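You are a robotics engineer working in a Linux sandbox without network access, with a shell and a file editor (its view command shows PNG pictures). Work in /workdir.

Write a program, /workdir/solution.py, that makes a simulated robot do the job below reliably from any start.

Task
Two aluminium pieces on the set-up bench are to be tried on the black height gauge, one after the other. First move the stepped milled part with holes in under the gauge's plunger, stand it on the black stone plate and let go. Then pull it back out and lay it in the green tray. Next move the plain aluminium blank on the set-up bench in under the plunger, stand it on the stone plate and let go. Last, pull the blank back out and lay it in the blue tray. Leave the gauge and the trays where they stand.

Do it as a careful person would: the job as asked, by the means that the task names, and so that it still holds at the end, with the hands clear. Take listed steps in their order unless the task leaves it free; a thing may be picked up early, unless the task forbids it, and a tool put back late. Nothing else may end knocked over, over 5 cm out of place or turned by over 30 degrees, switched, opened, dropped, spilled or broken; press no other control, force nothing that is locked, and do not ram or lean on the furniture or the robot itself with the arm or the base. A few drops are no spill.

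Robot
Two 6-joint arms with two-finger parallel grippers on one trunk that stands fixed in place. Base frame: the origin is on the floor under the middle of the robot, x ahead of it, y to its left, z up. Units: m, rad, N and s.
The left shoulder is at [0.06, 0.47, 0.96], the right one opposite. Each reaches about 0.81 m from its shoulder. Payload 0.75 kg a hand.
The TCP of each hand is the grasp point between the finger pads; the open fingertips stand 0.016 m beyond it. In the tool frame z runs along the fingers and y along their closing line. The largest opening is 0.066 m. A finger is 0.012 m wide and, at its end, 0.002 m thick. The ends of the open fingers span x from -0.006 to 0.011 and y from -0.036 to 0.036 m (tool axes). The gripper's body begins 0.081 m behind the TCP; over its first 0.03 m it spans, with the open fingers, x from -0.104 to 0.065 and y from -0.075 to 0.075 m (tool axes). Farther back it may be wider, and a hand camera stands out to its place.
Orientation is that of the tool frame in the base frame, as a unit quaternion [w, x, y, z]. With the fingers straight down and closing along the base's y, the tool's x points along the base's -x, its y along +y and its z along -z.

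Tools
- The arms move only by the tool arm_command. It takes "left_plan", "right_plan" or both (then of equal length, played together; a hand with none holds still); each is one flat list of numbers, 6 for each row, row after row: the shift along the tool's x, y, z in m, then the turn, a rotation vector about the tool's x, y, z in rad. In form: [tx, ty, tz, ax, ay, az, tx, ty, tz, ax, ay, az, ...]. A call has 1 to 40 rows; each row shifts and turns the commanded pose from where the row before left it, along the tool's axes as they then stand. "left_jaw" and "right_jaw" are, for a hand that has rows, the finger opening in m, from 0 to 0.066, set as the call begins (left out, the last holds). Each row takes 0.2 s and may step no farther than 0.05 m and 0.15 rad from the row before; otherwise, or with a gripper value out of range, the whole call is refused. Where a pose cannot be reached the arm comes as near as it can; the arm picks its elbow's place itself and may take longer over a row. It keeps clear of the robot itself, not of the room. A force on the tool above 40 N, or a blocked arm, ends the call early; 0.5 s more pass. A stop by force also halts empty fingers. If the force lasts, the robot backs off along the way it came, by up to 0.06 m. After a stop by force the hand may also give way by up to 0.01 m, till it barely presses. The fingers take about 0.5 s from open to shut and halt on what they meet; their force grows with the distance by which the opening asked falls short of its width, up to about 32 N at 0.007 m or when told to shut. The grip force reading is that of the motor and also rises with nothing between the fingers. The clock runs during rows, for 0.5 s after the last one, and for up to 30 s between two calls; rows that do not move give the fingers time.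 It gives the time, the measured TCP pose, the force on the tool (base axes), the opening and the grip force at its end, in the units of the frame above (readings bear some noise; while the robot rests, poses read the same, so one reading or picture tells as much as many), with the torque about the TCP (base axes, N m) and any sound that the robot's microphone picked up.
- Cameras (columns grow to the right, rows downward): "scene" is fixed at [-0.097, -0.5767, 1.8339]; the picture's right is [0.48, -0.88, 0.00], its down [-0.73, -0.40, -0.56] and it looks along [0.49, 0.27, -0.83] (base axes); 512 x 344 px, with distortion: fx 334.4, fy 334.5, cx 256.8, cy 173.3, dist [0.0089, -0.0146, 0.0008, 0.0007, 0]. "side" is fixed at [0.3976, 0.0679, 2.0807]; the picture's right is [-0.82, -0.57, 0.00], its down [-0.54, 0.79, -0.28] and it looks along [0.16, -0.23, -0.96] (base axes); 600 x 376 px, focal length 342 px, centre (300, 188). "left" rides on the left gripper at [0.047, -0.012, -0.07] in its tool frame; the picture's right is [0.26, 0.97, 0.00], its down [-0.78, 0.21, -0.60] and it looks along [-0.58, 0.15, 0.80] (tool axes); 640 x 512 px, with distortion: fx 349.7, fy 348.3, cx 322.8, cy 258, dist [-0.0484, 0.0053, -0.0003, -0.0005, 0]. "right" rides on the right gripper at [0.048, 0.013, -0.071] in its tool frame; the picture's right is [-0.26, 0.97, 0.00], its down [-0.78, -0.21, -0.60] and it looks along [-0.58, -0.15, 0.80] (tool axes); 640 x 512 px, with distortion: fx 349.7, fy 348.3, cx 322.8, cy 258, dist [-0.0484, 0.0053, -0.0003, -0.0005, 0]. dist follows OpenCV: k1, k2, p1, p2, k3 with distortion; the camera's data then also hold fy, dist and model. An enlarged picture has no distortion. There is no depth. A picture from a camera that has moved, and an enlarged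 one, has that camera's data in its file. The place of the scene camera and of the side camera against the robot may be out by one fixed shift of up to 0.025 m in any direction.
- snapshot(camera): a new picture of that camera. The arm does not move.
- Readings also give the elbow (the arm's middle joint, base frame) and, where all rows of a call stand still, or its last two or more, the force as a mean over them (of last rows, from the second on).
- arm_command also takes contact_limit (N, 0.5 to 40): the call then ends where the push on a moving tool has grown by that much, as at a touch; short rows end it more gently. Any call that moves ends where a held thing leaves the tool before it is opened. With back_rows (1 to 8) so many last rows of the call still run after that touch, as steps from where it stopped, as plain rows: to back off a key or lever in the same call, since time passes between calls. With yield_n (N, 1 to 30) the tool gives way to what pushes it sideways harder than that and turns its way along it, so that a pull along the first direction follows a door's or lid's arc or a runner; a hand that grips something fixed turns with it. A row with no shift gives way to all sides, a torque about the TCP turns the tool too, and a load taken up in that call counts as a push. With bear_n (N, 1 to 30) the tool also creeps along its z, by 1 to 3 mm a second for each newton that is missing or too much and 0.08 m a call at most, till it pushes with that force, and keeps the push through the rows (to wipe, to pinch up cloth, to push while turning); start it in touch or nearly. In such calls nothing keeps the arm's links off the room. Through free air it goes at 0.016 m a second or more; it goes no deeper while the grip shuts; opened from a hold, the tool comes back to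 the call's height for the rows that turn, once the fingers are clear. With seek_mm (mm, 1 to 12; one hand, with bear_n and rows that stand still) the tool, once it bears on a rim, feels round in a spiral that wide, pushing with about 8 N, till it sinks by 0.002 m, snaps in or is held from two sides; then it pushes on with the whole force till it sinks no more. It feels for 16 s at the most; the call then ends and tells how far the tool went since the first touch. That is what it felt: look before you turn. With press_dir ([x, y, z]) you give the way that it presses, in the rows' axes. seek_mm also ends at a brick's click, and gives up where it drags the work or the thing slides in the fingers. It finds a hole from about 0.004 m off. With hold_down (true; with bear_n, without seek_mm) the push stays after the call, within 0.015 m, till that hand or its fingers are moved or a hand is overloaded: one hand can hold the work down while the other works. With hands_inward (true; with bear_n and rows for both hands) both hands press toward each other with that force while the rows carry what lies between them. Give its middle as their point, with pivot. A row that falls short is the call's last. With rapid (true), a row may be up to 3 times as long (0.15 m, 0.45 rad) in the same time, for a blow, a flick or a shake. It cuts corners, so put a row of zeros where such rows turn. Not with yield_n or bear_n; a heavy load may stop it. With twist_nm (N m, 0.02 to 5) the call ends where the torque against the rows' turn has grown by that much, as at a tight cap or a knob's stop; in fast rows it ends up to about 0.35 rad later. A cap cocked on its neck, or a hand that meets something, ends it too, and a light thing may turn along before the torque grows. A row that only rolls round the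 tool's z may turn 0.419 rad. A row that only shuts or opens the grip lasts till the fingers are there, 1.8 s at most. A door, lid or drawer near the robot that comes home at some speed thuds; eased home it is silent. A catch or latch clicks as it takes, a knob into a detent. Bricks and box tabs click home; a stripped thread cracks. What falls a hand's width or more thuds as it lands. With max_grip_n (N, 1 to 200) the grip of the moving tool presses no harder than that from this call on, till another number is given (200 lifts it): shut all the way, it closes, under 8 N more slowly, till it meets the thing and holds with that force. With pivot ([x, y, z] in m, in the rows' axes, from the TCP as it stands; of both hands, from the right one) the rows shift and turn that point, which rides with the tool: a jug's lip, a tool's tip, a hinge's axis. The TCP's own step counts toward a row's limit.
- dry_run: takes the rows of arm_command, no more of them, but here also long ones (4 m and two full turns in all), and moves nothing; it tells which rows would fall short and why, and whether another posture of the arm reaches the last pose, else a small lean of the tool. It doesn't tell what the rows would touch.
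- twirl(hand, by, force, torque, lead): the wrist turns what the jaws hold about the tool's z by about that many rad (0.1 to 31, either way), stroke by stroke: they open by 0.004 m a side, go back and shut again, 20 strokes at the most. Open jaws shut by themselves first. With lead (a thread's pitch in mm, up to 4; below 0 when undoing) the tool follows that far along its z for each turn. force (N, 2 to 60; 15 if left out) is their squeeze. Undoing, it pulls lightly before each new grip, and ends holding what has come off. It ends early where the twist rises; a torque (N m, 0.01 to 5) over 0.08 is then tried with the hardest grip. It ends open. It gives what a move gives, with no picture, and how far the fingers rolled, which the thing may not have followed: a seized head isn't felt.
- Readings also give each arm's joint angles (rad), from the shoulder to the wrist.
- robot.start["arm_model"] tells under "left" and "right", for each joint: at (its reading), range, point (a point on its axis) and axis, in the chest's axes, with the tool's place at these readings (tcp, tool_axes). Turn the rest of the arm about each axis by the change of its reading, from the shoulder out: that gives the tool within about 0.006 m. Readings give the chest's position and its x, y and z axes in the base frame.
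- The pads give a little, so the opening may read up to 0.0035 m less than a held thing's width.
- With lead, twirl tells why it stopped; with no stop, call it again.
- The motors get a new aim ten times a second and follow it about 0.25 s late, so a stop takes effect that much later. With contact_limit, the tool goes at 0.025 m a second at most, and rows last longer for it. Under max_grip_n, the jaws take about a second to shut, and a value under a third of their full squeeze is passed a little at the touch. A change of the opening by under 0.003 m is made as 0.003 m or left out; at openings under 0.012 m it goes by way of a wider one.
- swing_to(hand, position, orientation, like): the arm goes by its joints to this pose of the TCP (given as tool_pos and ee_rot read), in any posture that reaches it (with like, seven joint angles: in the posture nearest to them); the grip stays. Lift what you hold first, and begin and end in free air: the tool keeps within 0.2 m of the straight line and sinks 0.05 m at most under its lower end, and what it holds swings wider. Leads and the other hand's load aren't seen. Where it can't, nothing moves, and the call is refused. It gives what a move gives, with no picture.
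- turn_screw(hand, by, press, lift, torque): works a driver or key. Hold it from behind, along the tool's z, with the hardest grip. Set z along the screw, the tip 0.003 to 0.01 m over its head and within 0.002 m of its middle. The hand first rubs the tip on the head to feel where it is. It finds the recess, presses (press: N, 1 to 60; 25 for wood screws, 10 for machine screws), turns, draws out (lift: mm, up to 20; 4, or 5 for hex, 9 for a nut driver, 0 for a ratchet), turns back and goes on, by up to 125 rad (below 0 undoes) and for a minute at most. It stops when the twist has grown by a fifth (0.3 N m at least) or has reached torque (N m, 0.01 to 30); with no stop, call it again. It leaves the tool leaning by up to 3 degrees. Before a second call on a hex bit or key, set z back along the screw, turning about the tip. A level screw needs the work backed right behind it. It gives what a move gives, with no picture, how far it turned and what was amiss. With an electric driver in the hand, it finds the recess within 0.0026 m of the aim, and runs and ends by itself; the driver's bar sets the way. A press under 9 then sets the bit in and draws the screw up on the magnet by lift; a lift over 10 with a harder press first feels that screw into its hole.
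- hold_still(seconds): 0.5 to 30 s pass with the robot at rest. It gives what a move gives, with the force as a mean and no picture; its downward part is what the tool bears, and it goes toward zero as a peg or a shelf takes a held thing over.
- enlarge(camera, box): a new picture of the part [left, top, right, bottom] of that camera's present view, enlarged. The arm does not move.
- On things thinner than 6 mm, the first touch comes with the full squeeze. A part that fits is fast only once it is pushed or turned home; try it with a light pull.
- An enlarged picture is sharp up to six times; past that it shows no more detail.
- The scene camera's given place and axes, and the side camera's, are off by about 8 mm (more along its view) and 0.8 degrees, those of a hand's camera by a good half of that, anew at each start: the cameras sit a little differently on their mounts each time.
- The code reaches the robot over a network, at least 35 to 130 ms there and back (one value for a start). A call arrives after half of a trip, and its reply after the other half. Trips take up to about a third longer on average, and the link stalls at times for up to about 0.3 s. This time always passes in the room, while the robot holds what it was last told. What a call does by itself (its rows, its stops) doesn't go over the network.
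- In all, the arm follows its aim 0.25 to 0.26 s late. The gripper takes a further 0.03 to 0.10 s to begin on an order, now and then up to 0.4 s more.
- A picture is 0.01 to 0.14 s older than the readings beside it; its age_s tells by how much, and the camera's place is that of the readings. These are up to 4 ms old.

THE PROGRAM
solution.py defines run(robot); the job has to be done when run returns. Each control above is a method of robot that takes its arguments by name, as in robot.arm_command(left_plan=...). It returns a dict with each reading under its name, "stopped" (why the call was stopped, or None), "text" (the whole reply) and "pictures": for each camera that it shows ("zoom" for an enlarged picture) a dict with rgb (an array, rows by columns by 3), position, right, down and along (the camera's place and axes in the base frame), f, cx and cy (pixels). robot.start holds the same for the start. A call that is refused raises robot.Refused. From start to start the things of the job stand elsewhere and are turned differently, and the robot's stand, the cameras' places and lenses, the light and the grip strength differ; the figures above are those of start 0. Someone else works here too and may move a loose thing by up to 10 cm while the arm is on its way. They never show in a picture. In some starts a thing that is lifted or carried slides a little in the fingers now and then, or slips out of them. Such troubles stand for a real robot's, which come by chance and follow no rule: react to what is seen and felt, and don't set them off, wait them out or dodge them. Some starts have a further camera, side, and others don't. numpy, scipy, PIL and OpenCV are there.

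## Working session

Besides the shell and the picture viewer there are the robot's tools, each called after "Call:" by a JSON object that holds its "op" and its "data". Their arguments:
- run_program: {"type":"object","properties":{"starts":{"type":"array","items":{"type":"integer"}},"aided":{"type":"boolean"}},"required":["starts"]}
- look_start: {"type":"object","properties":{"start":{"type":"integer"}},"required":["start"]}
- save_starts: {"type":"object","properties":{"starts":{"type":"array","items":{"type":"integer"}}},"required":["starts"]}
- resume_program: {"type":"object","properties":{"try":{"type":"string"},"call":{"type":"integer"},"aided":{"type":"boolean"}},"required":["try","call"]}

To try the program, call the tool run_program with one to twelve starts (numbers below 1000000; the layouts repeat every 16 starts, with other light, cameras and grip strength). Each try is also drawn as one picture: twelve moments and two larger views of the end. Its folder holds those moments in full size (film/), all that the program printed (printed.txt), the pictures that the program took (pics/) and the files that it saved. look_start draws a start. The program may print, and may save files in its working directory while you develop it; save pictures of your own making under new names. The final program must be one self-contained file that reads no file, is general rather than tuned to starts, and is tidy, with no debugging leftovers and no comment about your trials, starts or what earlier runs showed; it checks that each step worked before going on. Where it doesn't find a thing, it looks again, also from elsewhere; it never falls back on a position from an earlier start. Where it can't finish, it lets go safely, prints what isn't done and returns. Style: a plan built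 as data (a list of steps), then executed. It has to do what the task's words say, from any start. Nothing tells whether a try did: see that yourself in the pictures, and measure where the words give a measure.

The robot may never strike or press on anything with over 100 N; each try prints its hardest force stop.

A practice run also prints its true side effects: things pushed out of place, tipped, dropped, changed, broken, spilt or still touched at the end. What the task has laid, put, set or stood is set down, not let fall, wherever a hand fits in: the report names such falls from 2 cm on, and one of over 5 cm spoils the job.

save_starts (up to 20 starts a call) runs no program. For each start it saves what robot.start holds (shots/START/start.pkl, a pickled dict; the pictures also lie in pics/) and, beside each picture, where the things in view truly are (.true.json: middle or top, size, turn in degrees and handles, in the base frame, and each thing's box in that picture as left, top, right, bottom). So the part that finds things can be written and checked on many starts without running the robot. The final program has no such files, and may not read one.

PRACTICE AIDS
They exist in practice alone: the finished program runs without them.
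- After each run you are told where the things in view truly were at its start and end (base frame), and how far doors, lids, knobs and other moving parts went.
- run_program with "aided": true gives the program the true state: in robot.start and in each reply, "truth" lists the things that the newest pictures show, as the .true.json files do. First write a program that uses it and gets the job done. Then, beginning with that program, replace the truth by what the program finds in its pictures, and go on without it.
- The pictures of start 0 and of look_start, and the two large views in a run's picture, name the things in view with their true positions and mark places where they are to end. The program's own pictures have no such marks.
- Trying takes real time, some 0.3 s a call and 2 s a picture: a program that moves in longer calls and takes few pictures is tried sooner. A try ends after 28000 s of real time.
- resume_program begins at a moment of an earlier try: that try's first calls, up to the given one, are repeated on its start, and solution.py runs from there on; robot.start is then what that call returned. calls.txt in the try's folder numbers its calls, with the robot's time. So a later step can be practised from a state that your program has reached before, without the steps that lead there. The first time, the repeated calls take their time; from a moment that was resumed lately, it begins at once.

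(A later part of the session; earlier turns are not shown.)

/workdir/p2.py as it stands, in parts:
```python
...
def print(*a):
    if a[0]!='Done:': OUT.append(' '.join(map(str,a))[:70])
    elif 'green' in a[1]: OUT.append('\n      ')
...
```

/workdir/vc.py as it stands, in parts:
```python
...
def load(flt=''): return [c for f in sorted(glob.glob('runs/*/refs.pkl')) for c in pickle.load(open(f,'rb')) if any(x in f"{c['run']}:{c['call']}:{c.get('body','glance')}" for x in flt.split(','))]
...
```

```bash
cd /workdir && cat > mv.py <<'E'
# who moved what without a hand holding it
import pickle,glob,sys,numpy as np
for d in sorted(glob.glob('runs/0[123]*')):
    try: st,calls=pickle.load(open(d+'/calls.pkl','rb'))
    except Exception: continue
    last={}; held=False; out=[]
    for i,(n,k,r) in enumerate([('s',{},st)]+calls):
        for s in('left','right'):
            if k.get(s+'_jaw')==0.0: 
                for x in last: last[x]=(last[x][0],last[x][1],True)
                held=True
        if held and all(r.get(s+'_finger_gap',0)>.06 for s in('left','right')): held=False
        for t in r.get('truth') or []:
            p=t.get('centre') or t.get('top')
            if p is None: continue
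            p=np.array(p); nm=t['name']
            if nm in last and np.linalg.norm(p-last[nm][0])>.01 and (not last[nm][2] or nm not in('milled part','aluminium blank')): out.append(f"{nm[:9]} {last[nm][1]}->{i} {np.round(last[nm][0],2).tolist()}->{np.round(p,2).tolist()}")
            last[nm]=(p,i,held)
    if out: print(d[5:],out)
E
python3 mv.py
```

```text
013_start17 ['gauge plu 63->64 [0.62, -0.07, 1.08]->[0.62, -0.07, 1.1]', 'gauge plu 66->67 [0.62, -0.07, 1.1]->[0.62, -0.07, 1.09]', 'gauge plu 67->68 [0.62, -0.07, 1.09]->[0.62, -0.07, 1.08]']
013_start22 ['gauge plu 77->78 [0.67, 0.08, 1.08]->[0.67, 0.08, 1.1]', 'gauge plu 100->101 [0.67, 0.08, 1.12]->[0.67, 0.08, 1.09]', 'gauge plu 122->123 [0.67, 0.08, 1.09]->[0.67, 0.08, 1.11]', 'gauge plu 148->149 [0.67, 0.08, 1.12]->[0.67, 0.08, 1.11]', 'gauge plu 149->150 [0.67, 0.08, 1.11]->[0.67, 0.08, 1.09]', 'gauge plu 249->250 [0.67, 0.08, 1.08]->[0.67, 0.08, 1.1]', 'gauge plu 274->275 [0.67, 0.08, 1.11]->[0.67, 0.08, 1.1]']
013_start24 ['gauge plu 73->74 [0.65, 0.08, 1.08]->[0.65, 0.08, 1.1]', 'gauge plu 81->82 [0.65, 0.08, 1.11]->[0.65, 0.08, 1.09]', 'gauge plu 94->95 [0.65, 0.08, 1.09]->[0.65, 0.08, 1.11]', 'gauge plu 99->100 [0.65, 0.08, 1.12]->[0.65, 0.08, 1.09]', 'gauge plu 114->115 [0.65, 0.08, 1.09]->[0.65, 0.08, 1.11]', 'gauge plu 118->119 [0.65, 0.08, 1.11]->[0.65, 0.08, 1.09]', 'gauge plu 132->133 [0.65, 0.08, 1.09]->[0.65, 0.08, 1.11]', 'gauge plu 138->139 [0.65, 0.08, 1.12]->[0.65, 0.08, 1.09]', 'gauge plu 152->153 [0.65, 0.08, 1.09]->[0.65, 0.08, 1.11]', 'gauge plu 156->157 [0.65, 0.08, 1.11]->[0.65, 0.08, 1.09]']
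016_start32 ['gauge dat 61->78 [0.63, -0.19, 1.04]->[0.64, -0.2, 1.04]', 'milled pa 174->175 [0.64, -0.2, 0.91]->[0.65, -0.19, 0.91]', 'gauge pla 174->175 [0.65, -0.18, 0.89]->[0.66, -0.17, 0.89]', 'height ga 174->175 [0.64, -0.15, 1.0]->[0.66, -0.14, 1.0]', 'gauge dat 174->175 [0.65, -0.2, 1.04]->[0.67, -0.19, 1.04]', 'gauge plu 174->175 [0.65, -0.18, 1.08]->[0.66, -0.17, 1.08]']
016_start33 ['milled pa 155->156 [0.61, -0.07, 0.91]->[0.62, -0.1, 0.91]', 'milled pa 158->159 [0.62, -0.09, 0.91]->[0.61, -0.07, 0.91]', 'milled pa 159->160 [0.61, -0.07, 0.91]->[0.62, -0.08, 0.91]']
016_start39 ['gauge plu 73->74 [0.64, 0.12, 1.08]->[0.64, 0.12, 1.09]', 'gauge plu 221->222 [0.64, 0.12, 1.08]->[0.64, 0.12, 1.1]', 'gauge plu 244->245 [0.64, 0.12, 1.11]->[0.64, 0.12, 1.09]', 'gauge plu 267->268 [0.64, 0.12, 1.09]->[0.64, 0.12, 1.08]']
021_start32 ['gauge plu 78->79 [0.63, -0.18, 1.08]->[0.63, -0.18, 1.09]', 'gauge plu 173->174 [0.64, -0.18, 1.08]->[0.64, -0.18, 1.09]', 'gauge plu 176->177 [0.64, -0.18, 1.1]->[0.64, -0.18, 1.08]', 'gauge plu 263->264 [0.64, -0.17, 1.08]->[0.64, -0.17, 1.09]', 'gauge plu 266->267 [0.64, -0.17, 1.1]->[0.64, -0.17, 1.08]']
021_start33 ['gauge plu 60->61 [0.62, -0.07, 1.08]->[0.62, -0.07, 1.09]', 'gauge plu 64->65 [0.62, -0.07, 1.09]->[0.62, -0.07, 1.08]', 'gauge plu 103->104 [0.62, -0.07, 1.08]->[0.62, -0.07, 1.09]', 'gauge plu 106->107 [0.62, -0.07, 1.09]->[0.62, -0.07, 1.08]', 'gauge plu 145->146 [0.62, -0.07, 1.08]->[0.62, -0.07, 1.09]', 'gauge plu 151->152 [0.62, -0.07, 1.1]->[0.62, -0.07, 1.08]', 'gauge plu 191->192 [0.62, -0.07, 1.08]->[0.62, -0.07, 1.09]', 'gauge plu 193->194 [0.62, -0.07, 1.1]->[0.62, -0.07, 1.08]', 'gauge plu 234->235 [0.62, -0.07, 1.08]->[0.62, -0.07, 1.09]', 'gauge plu 237->238 [0.62, -0.07, 1.09]->[0.62, -0.07, 1.08]']
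021_start39 ['gauge plu 114->115 [0.64, 0.12, 1.09]->[0.64, 0.12, 1.08]']
022_start36 ['gauge plu 61->62 [0.62, 0.01, 1.08]->[0.62, 0.01, 1.1]', 'gauge plu 77->78 [0.62, 0.01, 1.1]->[0.62, 0.01, 1.09]', 'gauge plu 187->188 [0.62, 0.01, 1.08]->[0.62, 0.01, 1.1]', 'gauge plu 213->214 [0.62, 0.01, 1.1]->[0.62, 0.01, 1.09]', 'gauge plu 232->233 [0.62, 0.01, 1.09]->[0.62, 0.01, 1.08]']
022_start38 ['gauge plu 56->57 [0.67, 0.08, 1.08]->[0.67, 0.08, 1.1]', 'gauge plu 82->83 [0.67, 0.08, 1.12]->[0.67, 0.08, 1.1]', 'gauge plu 83->84 [0.67, 0.08, 1.1]->[0.67, 0.08, 1.09]', 'aluminium 148->149 [0.61, -0.42, 0.87]->[0.7, -0.42, 0.87]', 'gauge plu 220->221 [0.67, 0.08, 1.08]->[0.67, 0.08, 1.1]', 'gauge plu 266->267 [0.67, 0.08, 1.09]->[0.67, 0.08, 1.08]']
022_start40 ['gauge plu 52->53 [0.65, 0.08, 1.08]->[0.65, 0.08, 1.1]', 'gauge plu 73->74 [0.65, 0.08, 1.11]->[0.65, 0.08, 1.09]']
022_start43 ['gauge plu 56->57 [0.58, -0.02, 1.08]->[0.58, -0.02, 1.1]', 'gauge plu 58->59 [0.58, -0.02, 1.11]->[0.58, -0.02, 1.1]', 'gauge plu 82->83 [0.58, -0.03, 1.1]->[0.58, -0.03, 1.09]', 'gauge plu 181->182 [0.58, -0.03, 1.08]->[0.58, -0.03, 1.1]', 'gauge plu 206->207 [0.58, -0.03, 1.11]->[0.58, -0.03, 1.1]', 'gauge plu 207->208 [0.58, -0.03, 1.1]->[0.58, -0.03, 1.09]', 'gauge plu 224->225 [0.58, -0.03, 1.09]->[0.58, -0.03, 1.08]']
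023_start33 ['gauge plu 63->64 [0.62, -0.07, 1.08]->[0.62, -0.07, 1.09]']
024_start33 ['gauge plu 57->58 [0.62, -0.07, 1.08]->[0.62, -0.07, 1.09]', 'gauge plu 64->65 [0.62, -0.07, 1.1]->[0.62, -0.07, 1.09]', 'gauge plu 69->70 [0.62, -0.07, 1.1]->[0.62, -0.07, 1.09]']
026_start33 ['gauge plu 184->185 [0.62, -0.07, 1.08]->[0.62, -0.07, 1.1]']
027_start33 ['gauge plu 188->189 [0.62, -0.07, 1.09]->[0.62, -0.07, 1.1]', 'gauge plu 193->194 [0.62, -0.07, 1.1]->[0.62, -0.07, 1.09]', 'gauge plu 196->197 [0.62, -0.07, 1.1]->[0.62, -0.07, 1.09]']
028_start48 ['gauge plu 54->55 [0.63, -0.18, 1.08]->[0.63, -0.18, 1.09]', 'gauge plu 56->57 [0.63, -0.18, 1.09]->[0.63, -0.18, 1.1]', 'gauge plu 58->59 [0.63, -0.18, 1.1]->[0.63, -0.18, 1.09]', 'gauge plu 60->61 [0.63, -0.18, 1.09]->[0.63, -0.18, 1.08]', 'gauge plu 92->93 [0.63, -0.18, 1.09]->[0.63, -0.18, 1.1]', 'gauge plu 96->97 [0.63, -0.18, 1.09]->[0.63, -0.18, 1.08]', 'gauge plu 127->128 [0.63, -0.17, 1.08]->[0.63, -0.17, 1.09]', 'gauge plu 129->130 [0.63, -0.17, 1.09]->[0.63, -0.17, 1.1]', 'gauge plu 131->132 [0.63, -0.17, 1.1]->[0.63, -0.17, 1.09]', 'gauge plu 133->134 [0.63, -0.17, 1.09]->[0.63, -0.17, 1.08]', 'gauge plu 282->283 [0.64, -0.17, 1.1]->[0.64, -0.17, 1.09]', 'gauge plu 307->308 [0.64, -0.17, 1.09]->[0.64, -0.17, 1.08]']
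028_start50 ['gauge plu 58->59 [0.62, 0.01, 1.08]->[0.62, 0.01, 1.1]', 'gauge plu 76->77 [0.62, 0.01, 1.11]->[0.62, 0.01, 1.09]', 'milled pa 89->90 [0.62, 0.01, 0.91]->[0.59, 0.06, 0.91]', 'gauge plu 192->193 [0.62, 0.01, 1.08]->[0.62, 0.01, 1.1]', 'gauge plu 211->212 [0.62, 0.01, 1.12]->[0.62, 0.01, 1.1]', 'gauge plu 231->232 [0.62, 0.01, 1.09]->[0.62, 0.01, 1.08]']
028_start53 ['gauge plu 53->54 [0.57, -0.02, 1.08]->[0.57, -0.02, 1.1]', 'gauge plu 79->80 [0.57, -0.02, 1.11]->[0.57, -0.02, 1.09]', 'gauge plu 167->168 [0.57, -0.02, 1.08]->[0.57, -0.02, 1.11]', 'gauge plu 169->170 [0.57, -0.02, 1.11]->[0.57, -0.02, 1.09]', 'gauge plu 170->171 [0.57, -0.02, 1.09]->[0.57, -0.02, 1.11]', 'gauge plu 190->191 [0.57, -0.02, 1.11]->[0.57, -0.02, 1.09]', 'gauge plu 213->214 [0.57, -0.02, 1.09]->[0.57, -0.02, 1.08]']
028_start55 ['gauge plu 70->71 [0.64, 0.12, 1.09]->[0.64, 0.12, 1.1]', 'gauge plu 71->72 [0.64, 0.12, 1.1]->[0.64, 0.12, 1.09]', 'gauge plu 73->74 [0.64, 0.12, 1.09]->[0.64, 0.12, 1.08]', 'gauge plu 244->245 [0.64, 0.12, 1.08]->[0.64, 0.12, 1.1]', 'gauge plu 265->266 [0.64, 0.12, 1.12]->[0.64, 0.12, 1.09]']
029_start48 ['gauge plu 55->56 [0.63, -0.18, 1.08]->[0.63, -0.18, 1.09]', 'gauge plu 112->113 [0.63, -0.18, 1.08]->[0.63, -0.18, 1.09]', 'gauge plu 115->116 [0.63, -0.18, 1.09]->[0.63, -0.18, 1.1]', 'gauge plu 118->119 [0.63, -0.18, 1.1]->[0.63, -0.18, 1.09]', 'gauge plu 169->170 [0.63, -0.18, 1.08]->[0.63, -0.18, 1.09]', 'gauge plu 172->173 [0.63, -0.18, 1.09]->[0.63, -0.18, 1.1]', 'gauge plu 174->175 [0.63, -0.18, 1.1]->[0.63, -0.18, 1.09]', 'gauge plu 232->233 [0.63, -0.18, 1.08]->[0.63, -0.18, 1.09]', 'gauge plu 235->236 [0.63, -0.18, 1.09]->[0.63, -0.18, 1.1]', 'gauge plu 238->239 [0.63, -0.18, 1.1]->[0.63, -0.18, 1.09]', 'gauge plu 241->242 [0.63, -0.18, 1.09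]->[0.63, -0.18, 1.08]']
030_start48 ['gauge plu 55->56 [0.63, -0.18, 1.08]->[0.63, -0.18, 1.09]', 'gauge plu 58->59 [0.63, -0.18, 1.09]->[0.63, -0.18, 1.1]', 'gauge plu 67->68 [0.63, -0.18, 1.11]->[0.63, -0.18, 1.1]', 'gauge plu 70->71 [0.63, -0.18, 1.1]->[0.63, -0.18, 1.09]', 'gauge plu 117->118 [0.63, -0.18, 1.08]->[0.63, -0.18, 1.09]', 'gauge plu 120->121 [0.63, -0.18, 1.09]->[0.63, -0.18, 1.1]', 'gauge plu 132->133 [0.63, -0.18, 1.1]->[0.63, -0.18, 1.09]', 'gauge plu 177->178 [0.63, -0.18, 1.08]->[0.63, -0.18, 1.09]', 'gauge plu 187->188 [0.63, -0.18, 1.1]->[0.63, -0.18, 1.11]', 'gauge plu 189->190 [0.63, -0.18, 1.11]->[0.63, -0.18, 1.09]', 'gauge plu 237->238 [0.63, -0.18, 1.08]->[0.63, -0.18, 1.09]', 'gauge plu 249->250 [0.63, -0.18, 1.11]->[0.63, -0.18, 1.09]', 'gauge plu 297->298 [0.63, -0.18, 1.08]->[0.63, -0.18, 1.1]', 'gauge plu 307->308 [0.63, -0.18, 1.1]->[0.63, -0.18, 1.11]', 'gauge plu 309->310 [0.63, -0.18, 1.11]->[0.63, -0.18, 1.09]']
033_start50 ['blue blan 198->199 [0.64, -0.22, 0.86]->[0.64, -0.24, 0.85]', 'blue blan 228->229 [0.64, -0.22, 0.86]->[0.64, -0.23, 0.85]', 'blue blan 252->253 [0.64, -0.23, 0.86]->[0.64, -0.22, 0.85]', 'aluminium 378->379 [0.25, 0.08, 0.05]->[0.26, 0.1, 0.02]', 'aluminium 479->479 [0.52, -1.2, 0.9]->[0.51, -1.24, 0.9]', 'aluminium 479->479 [0.51, -1.24, 0.9]->[0.51, -1.27, 0.9]', 'aluminium 479->479 [0.51, -1.27, 0.9]->[0.51, -1.28, 0.9]', 'aluminium 479->480 [0.51, -1.28, 0.9]->[0.52, -1.2, 0.9]', 'aluminium 480->480 [0.52, -1.2, 0.9]->[0.51, -1.24, 0.9]', 'aluminium 480->481 [0.51, -1.24, 0.9]->[0.49, -1.19, 0.9]', 'aluminium 481->481 [0.49, -1.19, 0.9]->[0.52, -1.2, 0.9]', 'aluminium 481->481 [0.52, -1.2, 0.9]->[0.49, -1.22, 0.9]', 'aluminium 481->481 [0.49, -1.22, 0.9]->[0.51, -1.24, 0.9]', 'aluminium 481->481 [0.51, -1.24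, 0.9]->[0.49, -1.24, 0.9]', 'aluminium 481->481 [0.49, -1.24, 0.9]->[0.5, -1.25, 0.9]', 'aluminium 481->484 [0.5, -1.25, 0.9]->[0.49, -1.19, 0.9]', 'aluminium 484->484 [0.49, -1.19, 0.9]->[0.52, -1.2, 0.9]', 'aluminium 484->484 [0.52, -1.2, 0.9]->[0.49, -1.22, 0.9]', 'aluminium 484->484 [0.49, -1.22, 0.9]->[0.51, -1.24, 0.9]', 'aluminium 484->484 [0.51, -1.24, 0.9]->[0.49, -1.24, 0.9]', 'aluminium 484->484 [0.49, -1.24, 0.9]->[0.5, -1.25, 0.9]', 'aluminium 484->485 [0.5, -1.25, 0.9]->[0.49, -1.19, 0.9]', 'aluminium 485->485 [0.49, -1.19, 0.9]->[0.52, -1.2, 0.9]', 'aluminium 485->485 [0.52, -1.2, 0.9]->[0.51, -1.24, 0.9]', 'aluminium 485->485 [0.51, -1.24, 0.9]->[0.49, -1.24, 0.9]', 'aluminium 485->485 [0.49, -1.24, 0.9]->[0.5, -1.25, 0.9]', 'aluminium 485->485 [0.5, -1.25, 0.9]->[0.47, -1.25, 0.9]', 'aluminium 485->486 [0.47, -1.25, 0.9]->[0.49, -1.19, 0.9]', 'aluminium 486->486 [0.49, -1.19, 0.9]->[0.52, -1.2, 0.9]', 'aluminium 486->486 [0.52, -1.2, 0.9]->[0.51, -1.24, 0.9]', 'aluminium 486->486 [0.51, -1.24, 0.9]->[0.49, -1.24, 0.9]', 'aluminium 486->486 [0.49, -1.24, 0.9]->[0.5, -1.25, 0.9]', 'aluminium 486->486 [0.5, -1.25, 0.9]->[0.47, -1.25, 0.9]', 'aluminium 486->487 [0.47, -1.25, 0.9]->[0.52, -1.2, 0.9]', 'aluminium 487->487 [0.52, -1.2, 0.9]->[0.51, -1.24, 0.9]', 'aluminium 487->487 [0.51, -1.24, 0.9]->[0.5, -1.25, 0.9]', 'aluminium 487->487 [0.5, -1.25, 0.9]->[0.51, -1.27, 0.9]', 'aluminium 487->508 [0.51, -1.27, 0.9]->[0.52, -1.2, 0.9]', 'aluminium 508->508 [0.52, -1.2, 0.9]->[0.51, -1.24, 0.9]', 'aluminium 508->508 [0.51, -1.24, 0.9]->[0.51, -1.27, 0.9]', 'aluminium 508->509 [0.51, -1.27, 0.9]->[0.52, -1.2, 0.9]', 'aluminium 509->509 [0.52, -1.2, 0.9]->[0.51, -1.24, 0.9]', 'aluminium 509->510 [0.51, -1.24, 0.9]->[0.49, -1.19, 0.9]', 'aluminium 510->510 [0.49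, -1.19, 0.9]->[0.52, -1.2, 0.9]', 'aluminium 510->510 [0.52, -1.2, 0.9]->[0.49, -1.22, 0.9]', 'aluminium 510->510 [0.49, -1.22, 0.9]->[0.51, -1.24, 0.9]', 'aluminium 510->510 [0.51, -1.24, 0.9]->[0.49, -1.24, 0.9]', 'aluminium 510->510 [0.49, -1.24, 0.9]->[0.5, -1.25, 0.9]', 'aluminium 510->530 [0.5, -1.25, 0.9]->[0.52, -1.2, 0.9]', 'aluminium 530->530 [0.52, -1.2, 0.9]->[0.51, -1.24, 0.9]', 'aluminium 530->530 [0.51, -1.24, 0.9]->[0.5, -1.25, 0.9]', 'aluminium 530->530 [0.5, -1.25, 0.9]->[0.51, -1.27, 0.9]', 'aluminium 530->531 [0.51, -1.27, 0.9]->[0.52, -1.2, 0.9]', 'aluminium 531->531 [0.52, -1.2, 0.9]->[0.51, -1.24, 0.9]', 'aluminium 531->531 [0.51, -1.24, 0.9]->[0.5, -1.25, 0.9]', 'aluminium 531->532 [0.5, -1.25, 0.9]->[0.49, -1.19, 0.9]', 'aluminium 532->532 [0.49, -1.19, 0.9]->[0.52, -1.2, 0.9]', 'aluminium 532->532 [0.52, -1.2, 0.9]->[0.51, -1.24, 0.9]', 'aluminium 532->532 [0.51, -1.24, 0.9]->[0.49, -1.24, 0.9]', 'aluminium 532->532 [0.49, -1.24, 0.9]->[0.5, -1.25, 0.9]', 'aluminium 532->532 [0.5, -1.25, 0.9]->[0.47, -1.25, 0.9]', 'aluminium 532->533 [0.47, -1.25, 0.9]->[0.49, -1.19, 0.9]', 'aluminium 533->533 [0.49, -1.19, 0.9]->[0.52, -1.2, 0.9]', 'aluminium 533->533 [0.52, -1.2, 0.9]->[0.51, -1.24, 0.9]', 'aluminium 533->533 [0.51, -1.24, 0.9]->[0.49, -1.24, 0.9]', 'aluminium 533->533 [0.49, -1.24, 0.9]->[0.5, -1.25, 0.9]', 'aluminium 533->533 [0.5, -1.25, 0.9]->[0.47, -1.25, 0.9]', 'aluminium 533->534 [0.47, -1.25, 0.9]->[0.52, -1.2, 0.9]', 'aluminium 534->534 [0.52, -1.2, 0.9]->[0.51, -1.24, 0.9]', 'aluminium 534->534 [0.51, -1.24, 0.9]->[0.5, -1.25, 0.9]', 'aluminium 534->534 [0.5, -1.25, 0.9]->[0.51, -1.27, 0.9]', 'aluminium 534->534 [0.51, -1.27, 0.9]->[0.51, -1.28, 0.9]', 'aluminium 534->535 [0.51, -1.28, 0.9]->[0.52, -1.2, 0.9]', 'aluminium 535->535 [0.52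, -1.2, 0.9]->[0.51, -1.24, 0.9]', 'aluminium 535->535 [0.51, -1.24, 0.9]->[0.5, -1.25, 0.9]', 'aluminium 535->536 [0.5, -1.25, 0.9]->[0.49, -1.19, 0.9]', 'aluminium 536->536 [0.49, -1.19, 0.9]->[0.52, -1.2, 0.9]', 'aluminium 536->536 [0.52, -1.2, 0.9]->[0.49, -1.22, 0.9]', 'aluminium 536->536 [0.49, -1.22, 0.9]->[0.51, -1.24, 0.9]', 'aluminium 536->536 [0.51, -1.24, 0.9]->[0.49, -1.24, 0.9]', 'aluminium 536->536 [0.49, -1.24, 0.9]->[0.5, -1.25, 0.9]', 'aluminium 536->539 [0.5, -1.25, 0.9]->[0.49, -1.19, 0.9]', 'aluminium 539->539 [0.49, -1.19, 0.9]->[0.52, -1.2, 0.9]', 'aluminium 539->539 [0.52, -1.2, 0.9]->[0.49, -1.22, 0.9]', 'aluminium 539->539 [0.49, -1.22, 0.9]->[0.51, -1.24, 0.9]', 'aluminium 539->539 [0.51, -1.24, 0.9]->[0.49, -1.24, 0.9]', 'aluminium 539->539 [0.49, -1.24, 0.9]->[0.5, -1.25, 0.9]', 'aluminium 539->540 [0.5, -1.25, 0.9]->[0.49, -1.19, 0.9]', 'aluminium 540->540 [0.49, -1.19, 0.9]->[0.52, -1.2, 0.9]', 'aluminium 540->540 [0.52, -1.2, 0.9]->[0.51, -1.24, 0.9]', 'aluminium 540->540 [0.51, -1.24, 0.9]->[0.49, -1.24, 0.9]', 'aluminium 540->540 [0.49, -1.24, 0.9]->[0.5, -1.25, 0.9]', 'aluminium 540->540 [0.5, -1.25, 0.9]->[0.47, -1.25, 0.9]', 'aluminium 540->541 [0.47, -1.25, 0.9]->[0.49, -1.19, 0.9]', 'aluminium 541->541 [0.49, -1.19, 0.9]->[0.52, -1.2, 0.9]', 'aluminium 541->541 [0.52, -1.2, 0.9]->[0.51, -1.24, 0.9]', 'aluminium 541->541 [0.51, -1.24, 0.9]->[0.49, -1.24, 0.9]', 'aluminium 541->541 [0.49, -1.24, 0.9]->[0.5, -1.25, 0.9]', 'aluminium 541->541 [0.5, -1.25, 0.9]->[0.47, -1.25, 0.9]', 'aluminium 541->542 [0.47, -1.25, 0.9]->[0.52, -1.2, 0.9]', 'aluminium 542->542 [0.52, -1.2, 0.9]->[0.51, -1.24, 0.9]', 'aluminium 542->542 [0.51, -1.24, 0.9]->[0.5, -1.25, 0.9]', 'aluminium 542->542 [0.5, -1.25, 0.9]->[0.51, -1.27, 0.9]', 'aluminium 542->563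 [0.51, -1.27, 0.9]->[0.52, -1.2, 0.9]', 'aluminium 563->563 [0.52, -1.2, 0.9]->[0.51, -1.24, 0.9]', 'aluminium 563->563 [0.51, -1.24, 0.9]->[0.5, -1.25, 0.9]', 'aluminium 563->563 [0.5, -1.25, 0.9]->[0.51, -1.27, 0.9]', 'aluminium 563->563 [0.51, -1.27, 0.9]->[0.51, -1.28, 0.9]', 'aluminium 563->564 [0.51, -1.28, 0.9]->[0.52, -1.2, 0.9]', 'aluminium 564->564 [0.52, -1.2, 0.9]->[0.51, -1.24, 0.9]', 'aluminium 564->564 [0.51, -1.24, 0.9]->[0.5, -1.25, 0.9]', 'aluminium 564->565 [0.5, -1.25, 0.9]->[0.49, -1.19, 0.9]', 'aluminium 565->565 [0.49, -1.19, 0.9]->[0.52, -1.2, 0.9]', 'aluminium 565->565 [0.52, -1.2, 0.9]->[0.49, -1.22, 0.9]', 'aluminium 565->565 [0.49, -1.22, 0.9]->[0.51, -1.24, 0.9]', 'aluminium 565->565 [0.51, -1.24, 0.9]->[0.49, -1.24, 0.9]', 'aluminium 565->565 [0.49, -1.24, 0.9]->[0.5, -1.25, 0.9]', 'aluminium 565->602 [0.5, -1.25, 0.9]->[0.52, -1.2, 0.9]', 'aluminium 602->602 [0.52, -1.2, 0.9]->[0.51, -1.24, 0.9]', 'aluminium 602->602 [0.51, -1.24, 0.9]->[0.5, -1.25, 0.9]', 'aluminium 602->602 [0.5, -1.25, 0.9]->[0.51, -1.27, 0.9]', 'aluminium 602->602 [0.51, -1.27, 0.9]->[0.51, -1.28, 0.9]', 'aluminium 602->603 [0.51, -1.28, 0.9]->[0.52, -1.2, 0.9]', 'aluminium 603->603 [0.52, -1.2, 0.9]->[0.51, -1.24, 0.9]', 'aluminium 603->603 [0.51, -1.24, 0.9]->[0.5, -1.25, 0.9]', 'aluminium 603->604 [0.5, -1.25, 0.9]->[0.49, -1.19, 0.9]', 'aluminium 604->604 [0.49, -1.19, 0.9]->[0.52, -1.2, 0.9]', 'aluminium 604->604 [0.52, -1.2, 0.9]->[0.49, -1.22, 0.9]', 'aluminium 604->604 [0.49, -1.22, 0.9]->[0.51, -1.24, 0.9]', 'aluminium 604->604 [0.51, -1.24, 0.9]->[0.49, -1.24, 0.9]', 'aluminium 604->604 [0.49, -1.24, 0.9]->[0.5, -1.25, 0.9]', 'aluminium 604->607 [0.5, -1.25, 0.9]->[0.49, -1.19, 0.9]', 'aluminium 607->607 [0.49, -1.19, 0.9]->[0.52, -1.2, 0.9]', 'aluminium 607->607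 [0.52, -1.2, 0.9]->[0.49, -1.22, 0.9]', 'aluminium 607->607 [0.49, -1.22, 0.9]->[0.51, -1.24, 0.9]', 'aluminium 607->607 [0.51, -1.24, 0.9]->[0.49, -1.24, 0.9]', 'aluminium 607->607 [0.49, -1.24, 0.9]->[0.5, -1.25, 0.9]', 'aluminium 607->608 [0.5, -1.25, 0.9]->[0.49, -1.19, 0.9]', 'aluminium 608->608 [0.49, -1.19, 0.9]->[0.52, -1.2, 0.9]', 'aluminium 608->608 [0.52, -1.2, 0.9]->[0.51, -1.24, 0.9]', 'aluminium 608->608 [0.51, -1.24, 0.9]->[0.49, -1.24, 0.9]', 'aluminium 608->608 [0.49, -1.24, 0.9]->[0.47, -1.25, 0.9]', 'aluminium 608->609 [0.47, -1.25, 0.9]->[0.49, -1.19, 0.9]', 'aluminium 609->609 [0.49, -1.19, 0.9]->[0.52, -1.2, 0.9]', 'aluminium 609->609 [0.52, -1.2, 0.9]->[0.51, -1.24, 0.9]', 'aluminium 609->609 [0.51, -1.24, 0.9]->[0.49, -1.24, 0.9]', 'aluminium 609->609 [0.49, -1.24, 0.9]->[0.47, -1.25, 0.9]', 'aluminium 609->610 [0.47, -1.25, 0.9]->[0.52, -1.2, 0.9]', 'aluminium 610->610 [0.52, -1.2, 0.9]->[0.51, -1.24, 0.9]', 'aluminium 610->610 [0.51, -1.24, 0.9]->[0.5, -1.25, 0.9]', 'aluminium 610->610 [0.5, -1.25, 0.9]->[0.51, -1.27, 0.9]', 'aluminium 610->610 [0.51, -1.27, 0.9]->[0.51, -1.28, 0.9]']
034_start51 ['gauge plu 57->58 [0.62, 0.03, 1.08]->[0.62, 0.03, 1.1]', 'gauge plu 74->75 [0.62, 0.03, 1.12]->[0.62, 0.03, 1.1]', 'gauge plu 173->174 [0.62, 0.03, 1.08]->[0.62, 0.03, 1.1]', 'gauge plu 212->213 [0.62, 0.03, 1.09]->[0.62, 0.03, 1.08]']
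034_start57 ['gauge plu 55->56 [0.65, 0.08, 1.08]->[0.65, 0.08, 1.1]', 'gauge plu 75->76 [0.65, 0.08, 1.11]->[0.65, 0.08, 1.09]', 'gauge plu 166->167 [0.65, 0.08, 1.08]->[0.65, 0.08, 1.11]', 'gauge plu 191->192 [0.65, 0.08, 1.11]->[0.65, 0.08, 1.09]', 'gauge plu 215->216 [0.65, 0.08, 1.09]->[0.65, 0.08, 1.08]']
034_start60 ['gauge plu 60->61 [0.59, 0.08, 1.08]->[0.59, 0.08, 1.1]', 'gauge plu 80->81 [0.59, 0.08, 1.12]->[0.59, 0.08, 1.09]', 'gauge plu 181->182 [0.59, 0.08, 1.08]->[0.59, 0.08, 1.1]', 'gauge plu 206->207 [0.59, 0.08, 1.11]->[0.59, 0.08, 1.1]', 'gauge plu 229->230 [0.59, 0.08, 1.09]->[0.59, 0.08, 1.08]']
034_start61 ['gauge plu 60->61 [0.62, -0.04, 1.08]->[0.62, -0.04, 1.09]', 'gauge plu 68->69 [0.62, -0.04, 1.1]->[0.62, -0.04, 1.09]', 'gauge plu 190->191 [0.62, -0.04, 1.08]->[0.62, -0.04, 1.1]', 'gauge plu 207->208 [0.62, -0.04, 1.1]->[0.62, -0.04, 1.09]', 'gauge plu 226->227 [0.62, -0.04, 1.09]->[0.62, -0.04, 1.08]']
034_start62 ['gauge plu 63->64 [0.62, 0.02, 1.08]->[0.62, 0.02, 1.1]', 'gauge plu 79->80 [0.62, 0.02, 1.1]->[0.62, 0.02, 1.09]', 'gauge plu 174->175 [0.62, 0.02, 1.08]->[0.62, 0.02, 1.1]', 'gauge plu 197->198 [0.62, 0.02, 1.12]->[0.62, 0.02, 1.09]', 'gauge plu 220->221 [0.62, 0.02, 1.09]->[0.62, 0.02, 1.08]']
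034_start63 ['gauge plu 57->58 [0.62, -0.03, 1.08]->[0.62, -0.03, 1.1]', 'gauge plu 78->79 [0.62, -0.03, 1.11]->[0.62, -0.03, 1.1]', 'gauge plu 179->180 [0.62, -0.03, 1.08]->[0.62, -0.03, 1.1]', 'gauge plu 181->182 [0.62, -0.03, 1.09]->[0.62, -0.03, 1.1]', 'gauge plu 200->201 [0.62, -0.03, 1.1]->[0.62, -0.03, 1.09]', 'gauge plu 220->221 [0.62, -0.03, 1.09]->[0.62, -0.03, 1.08]']
```

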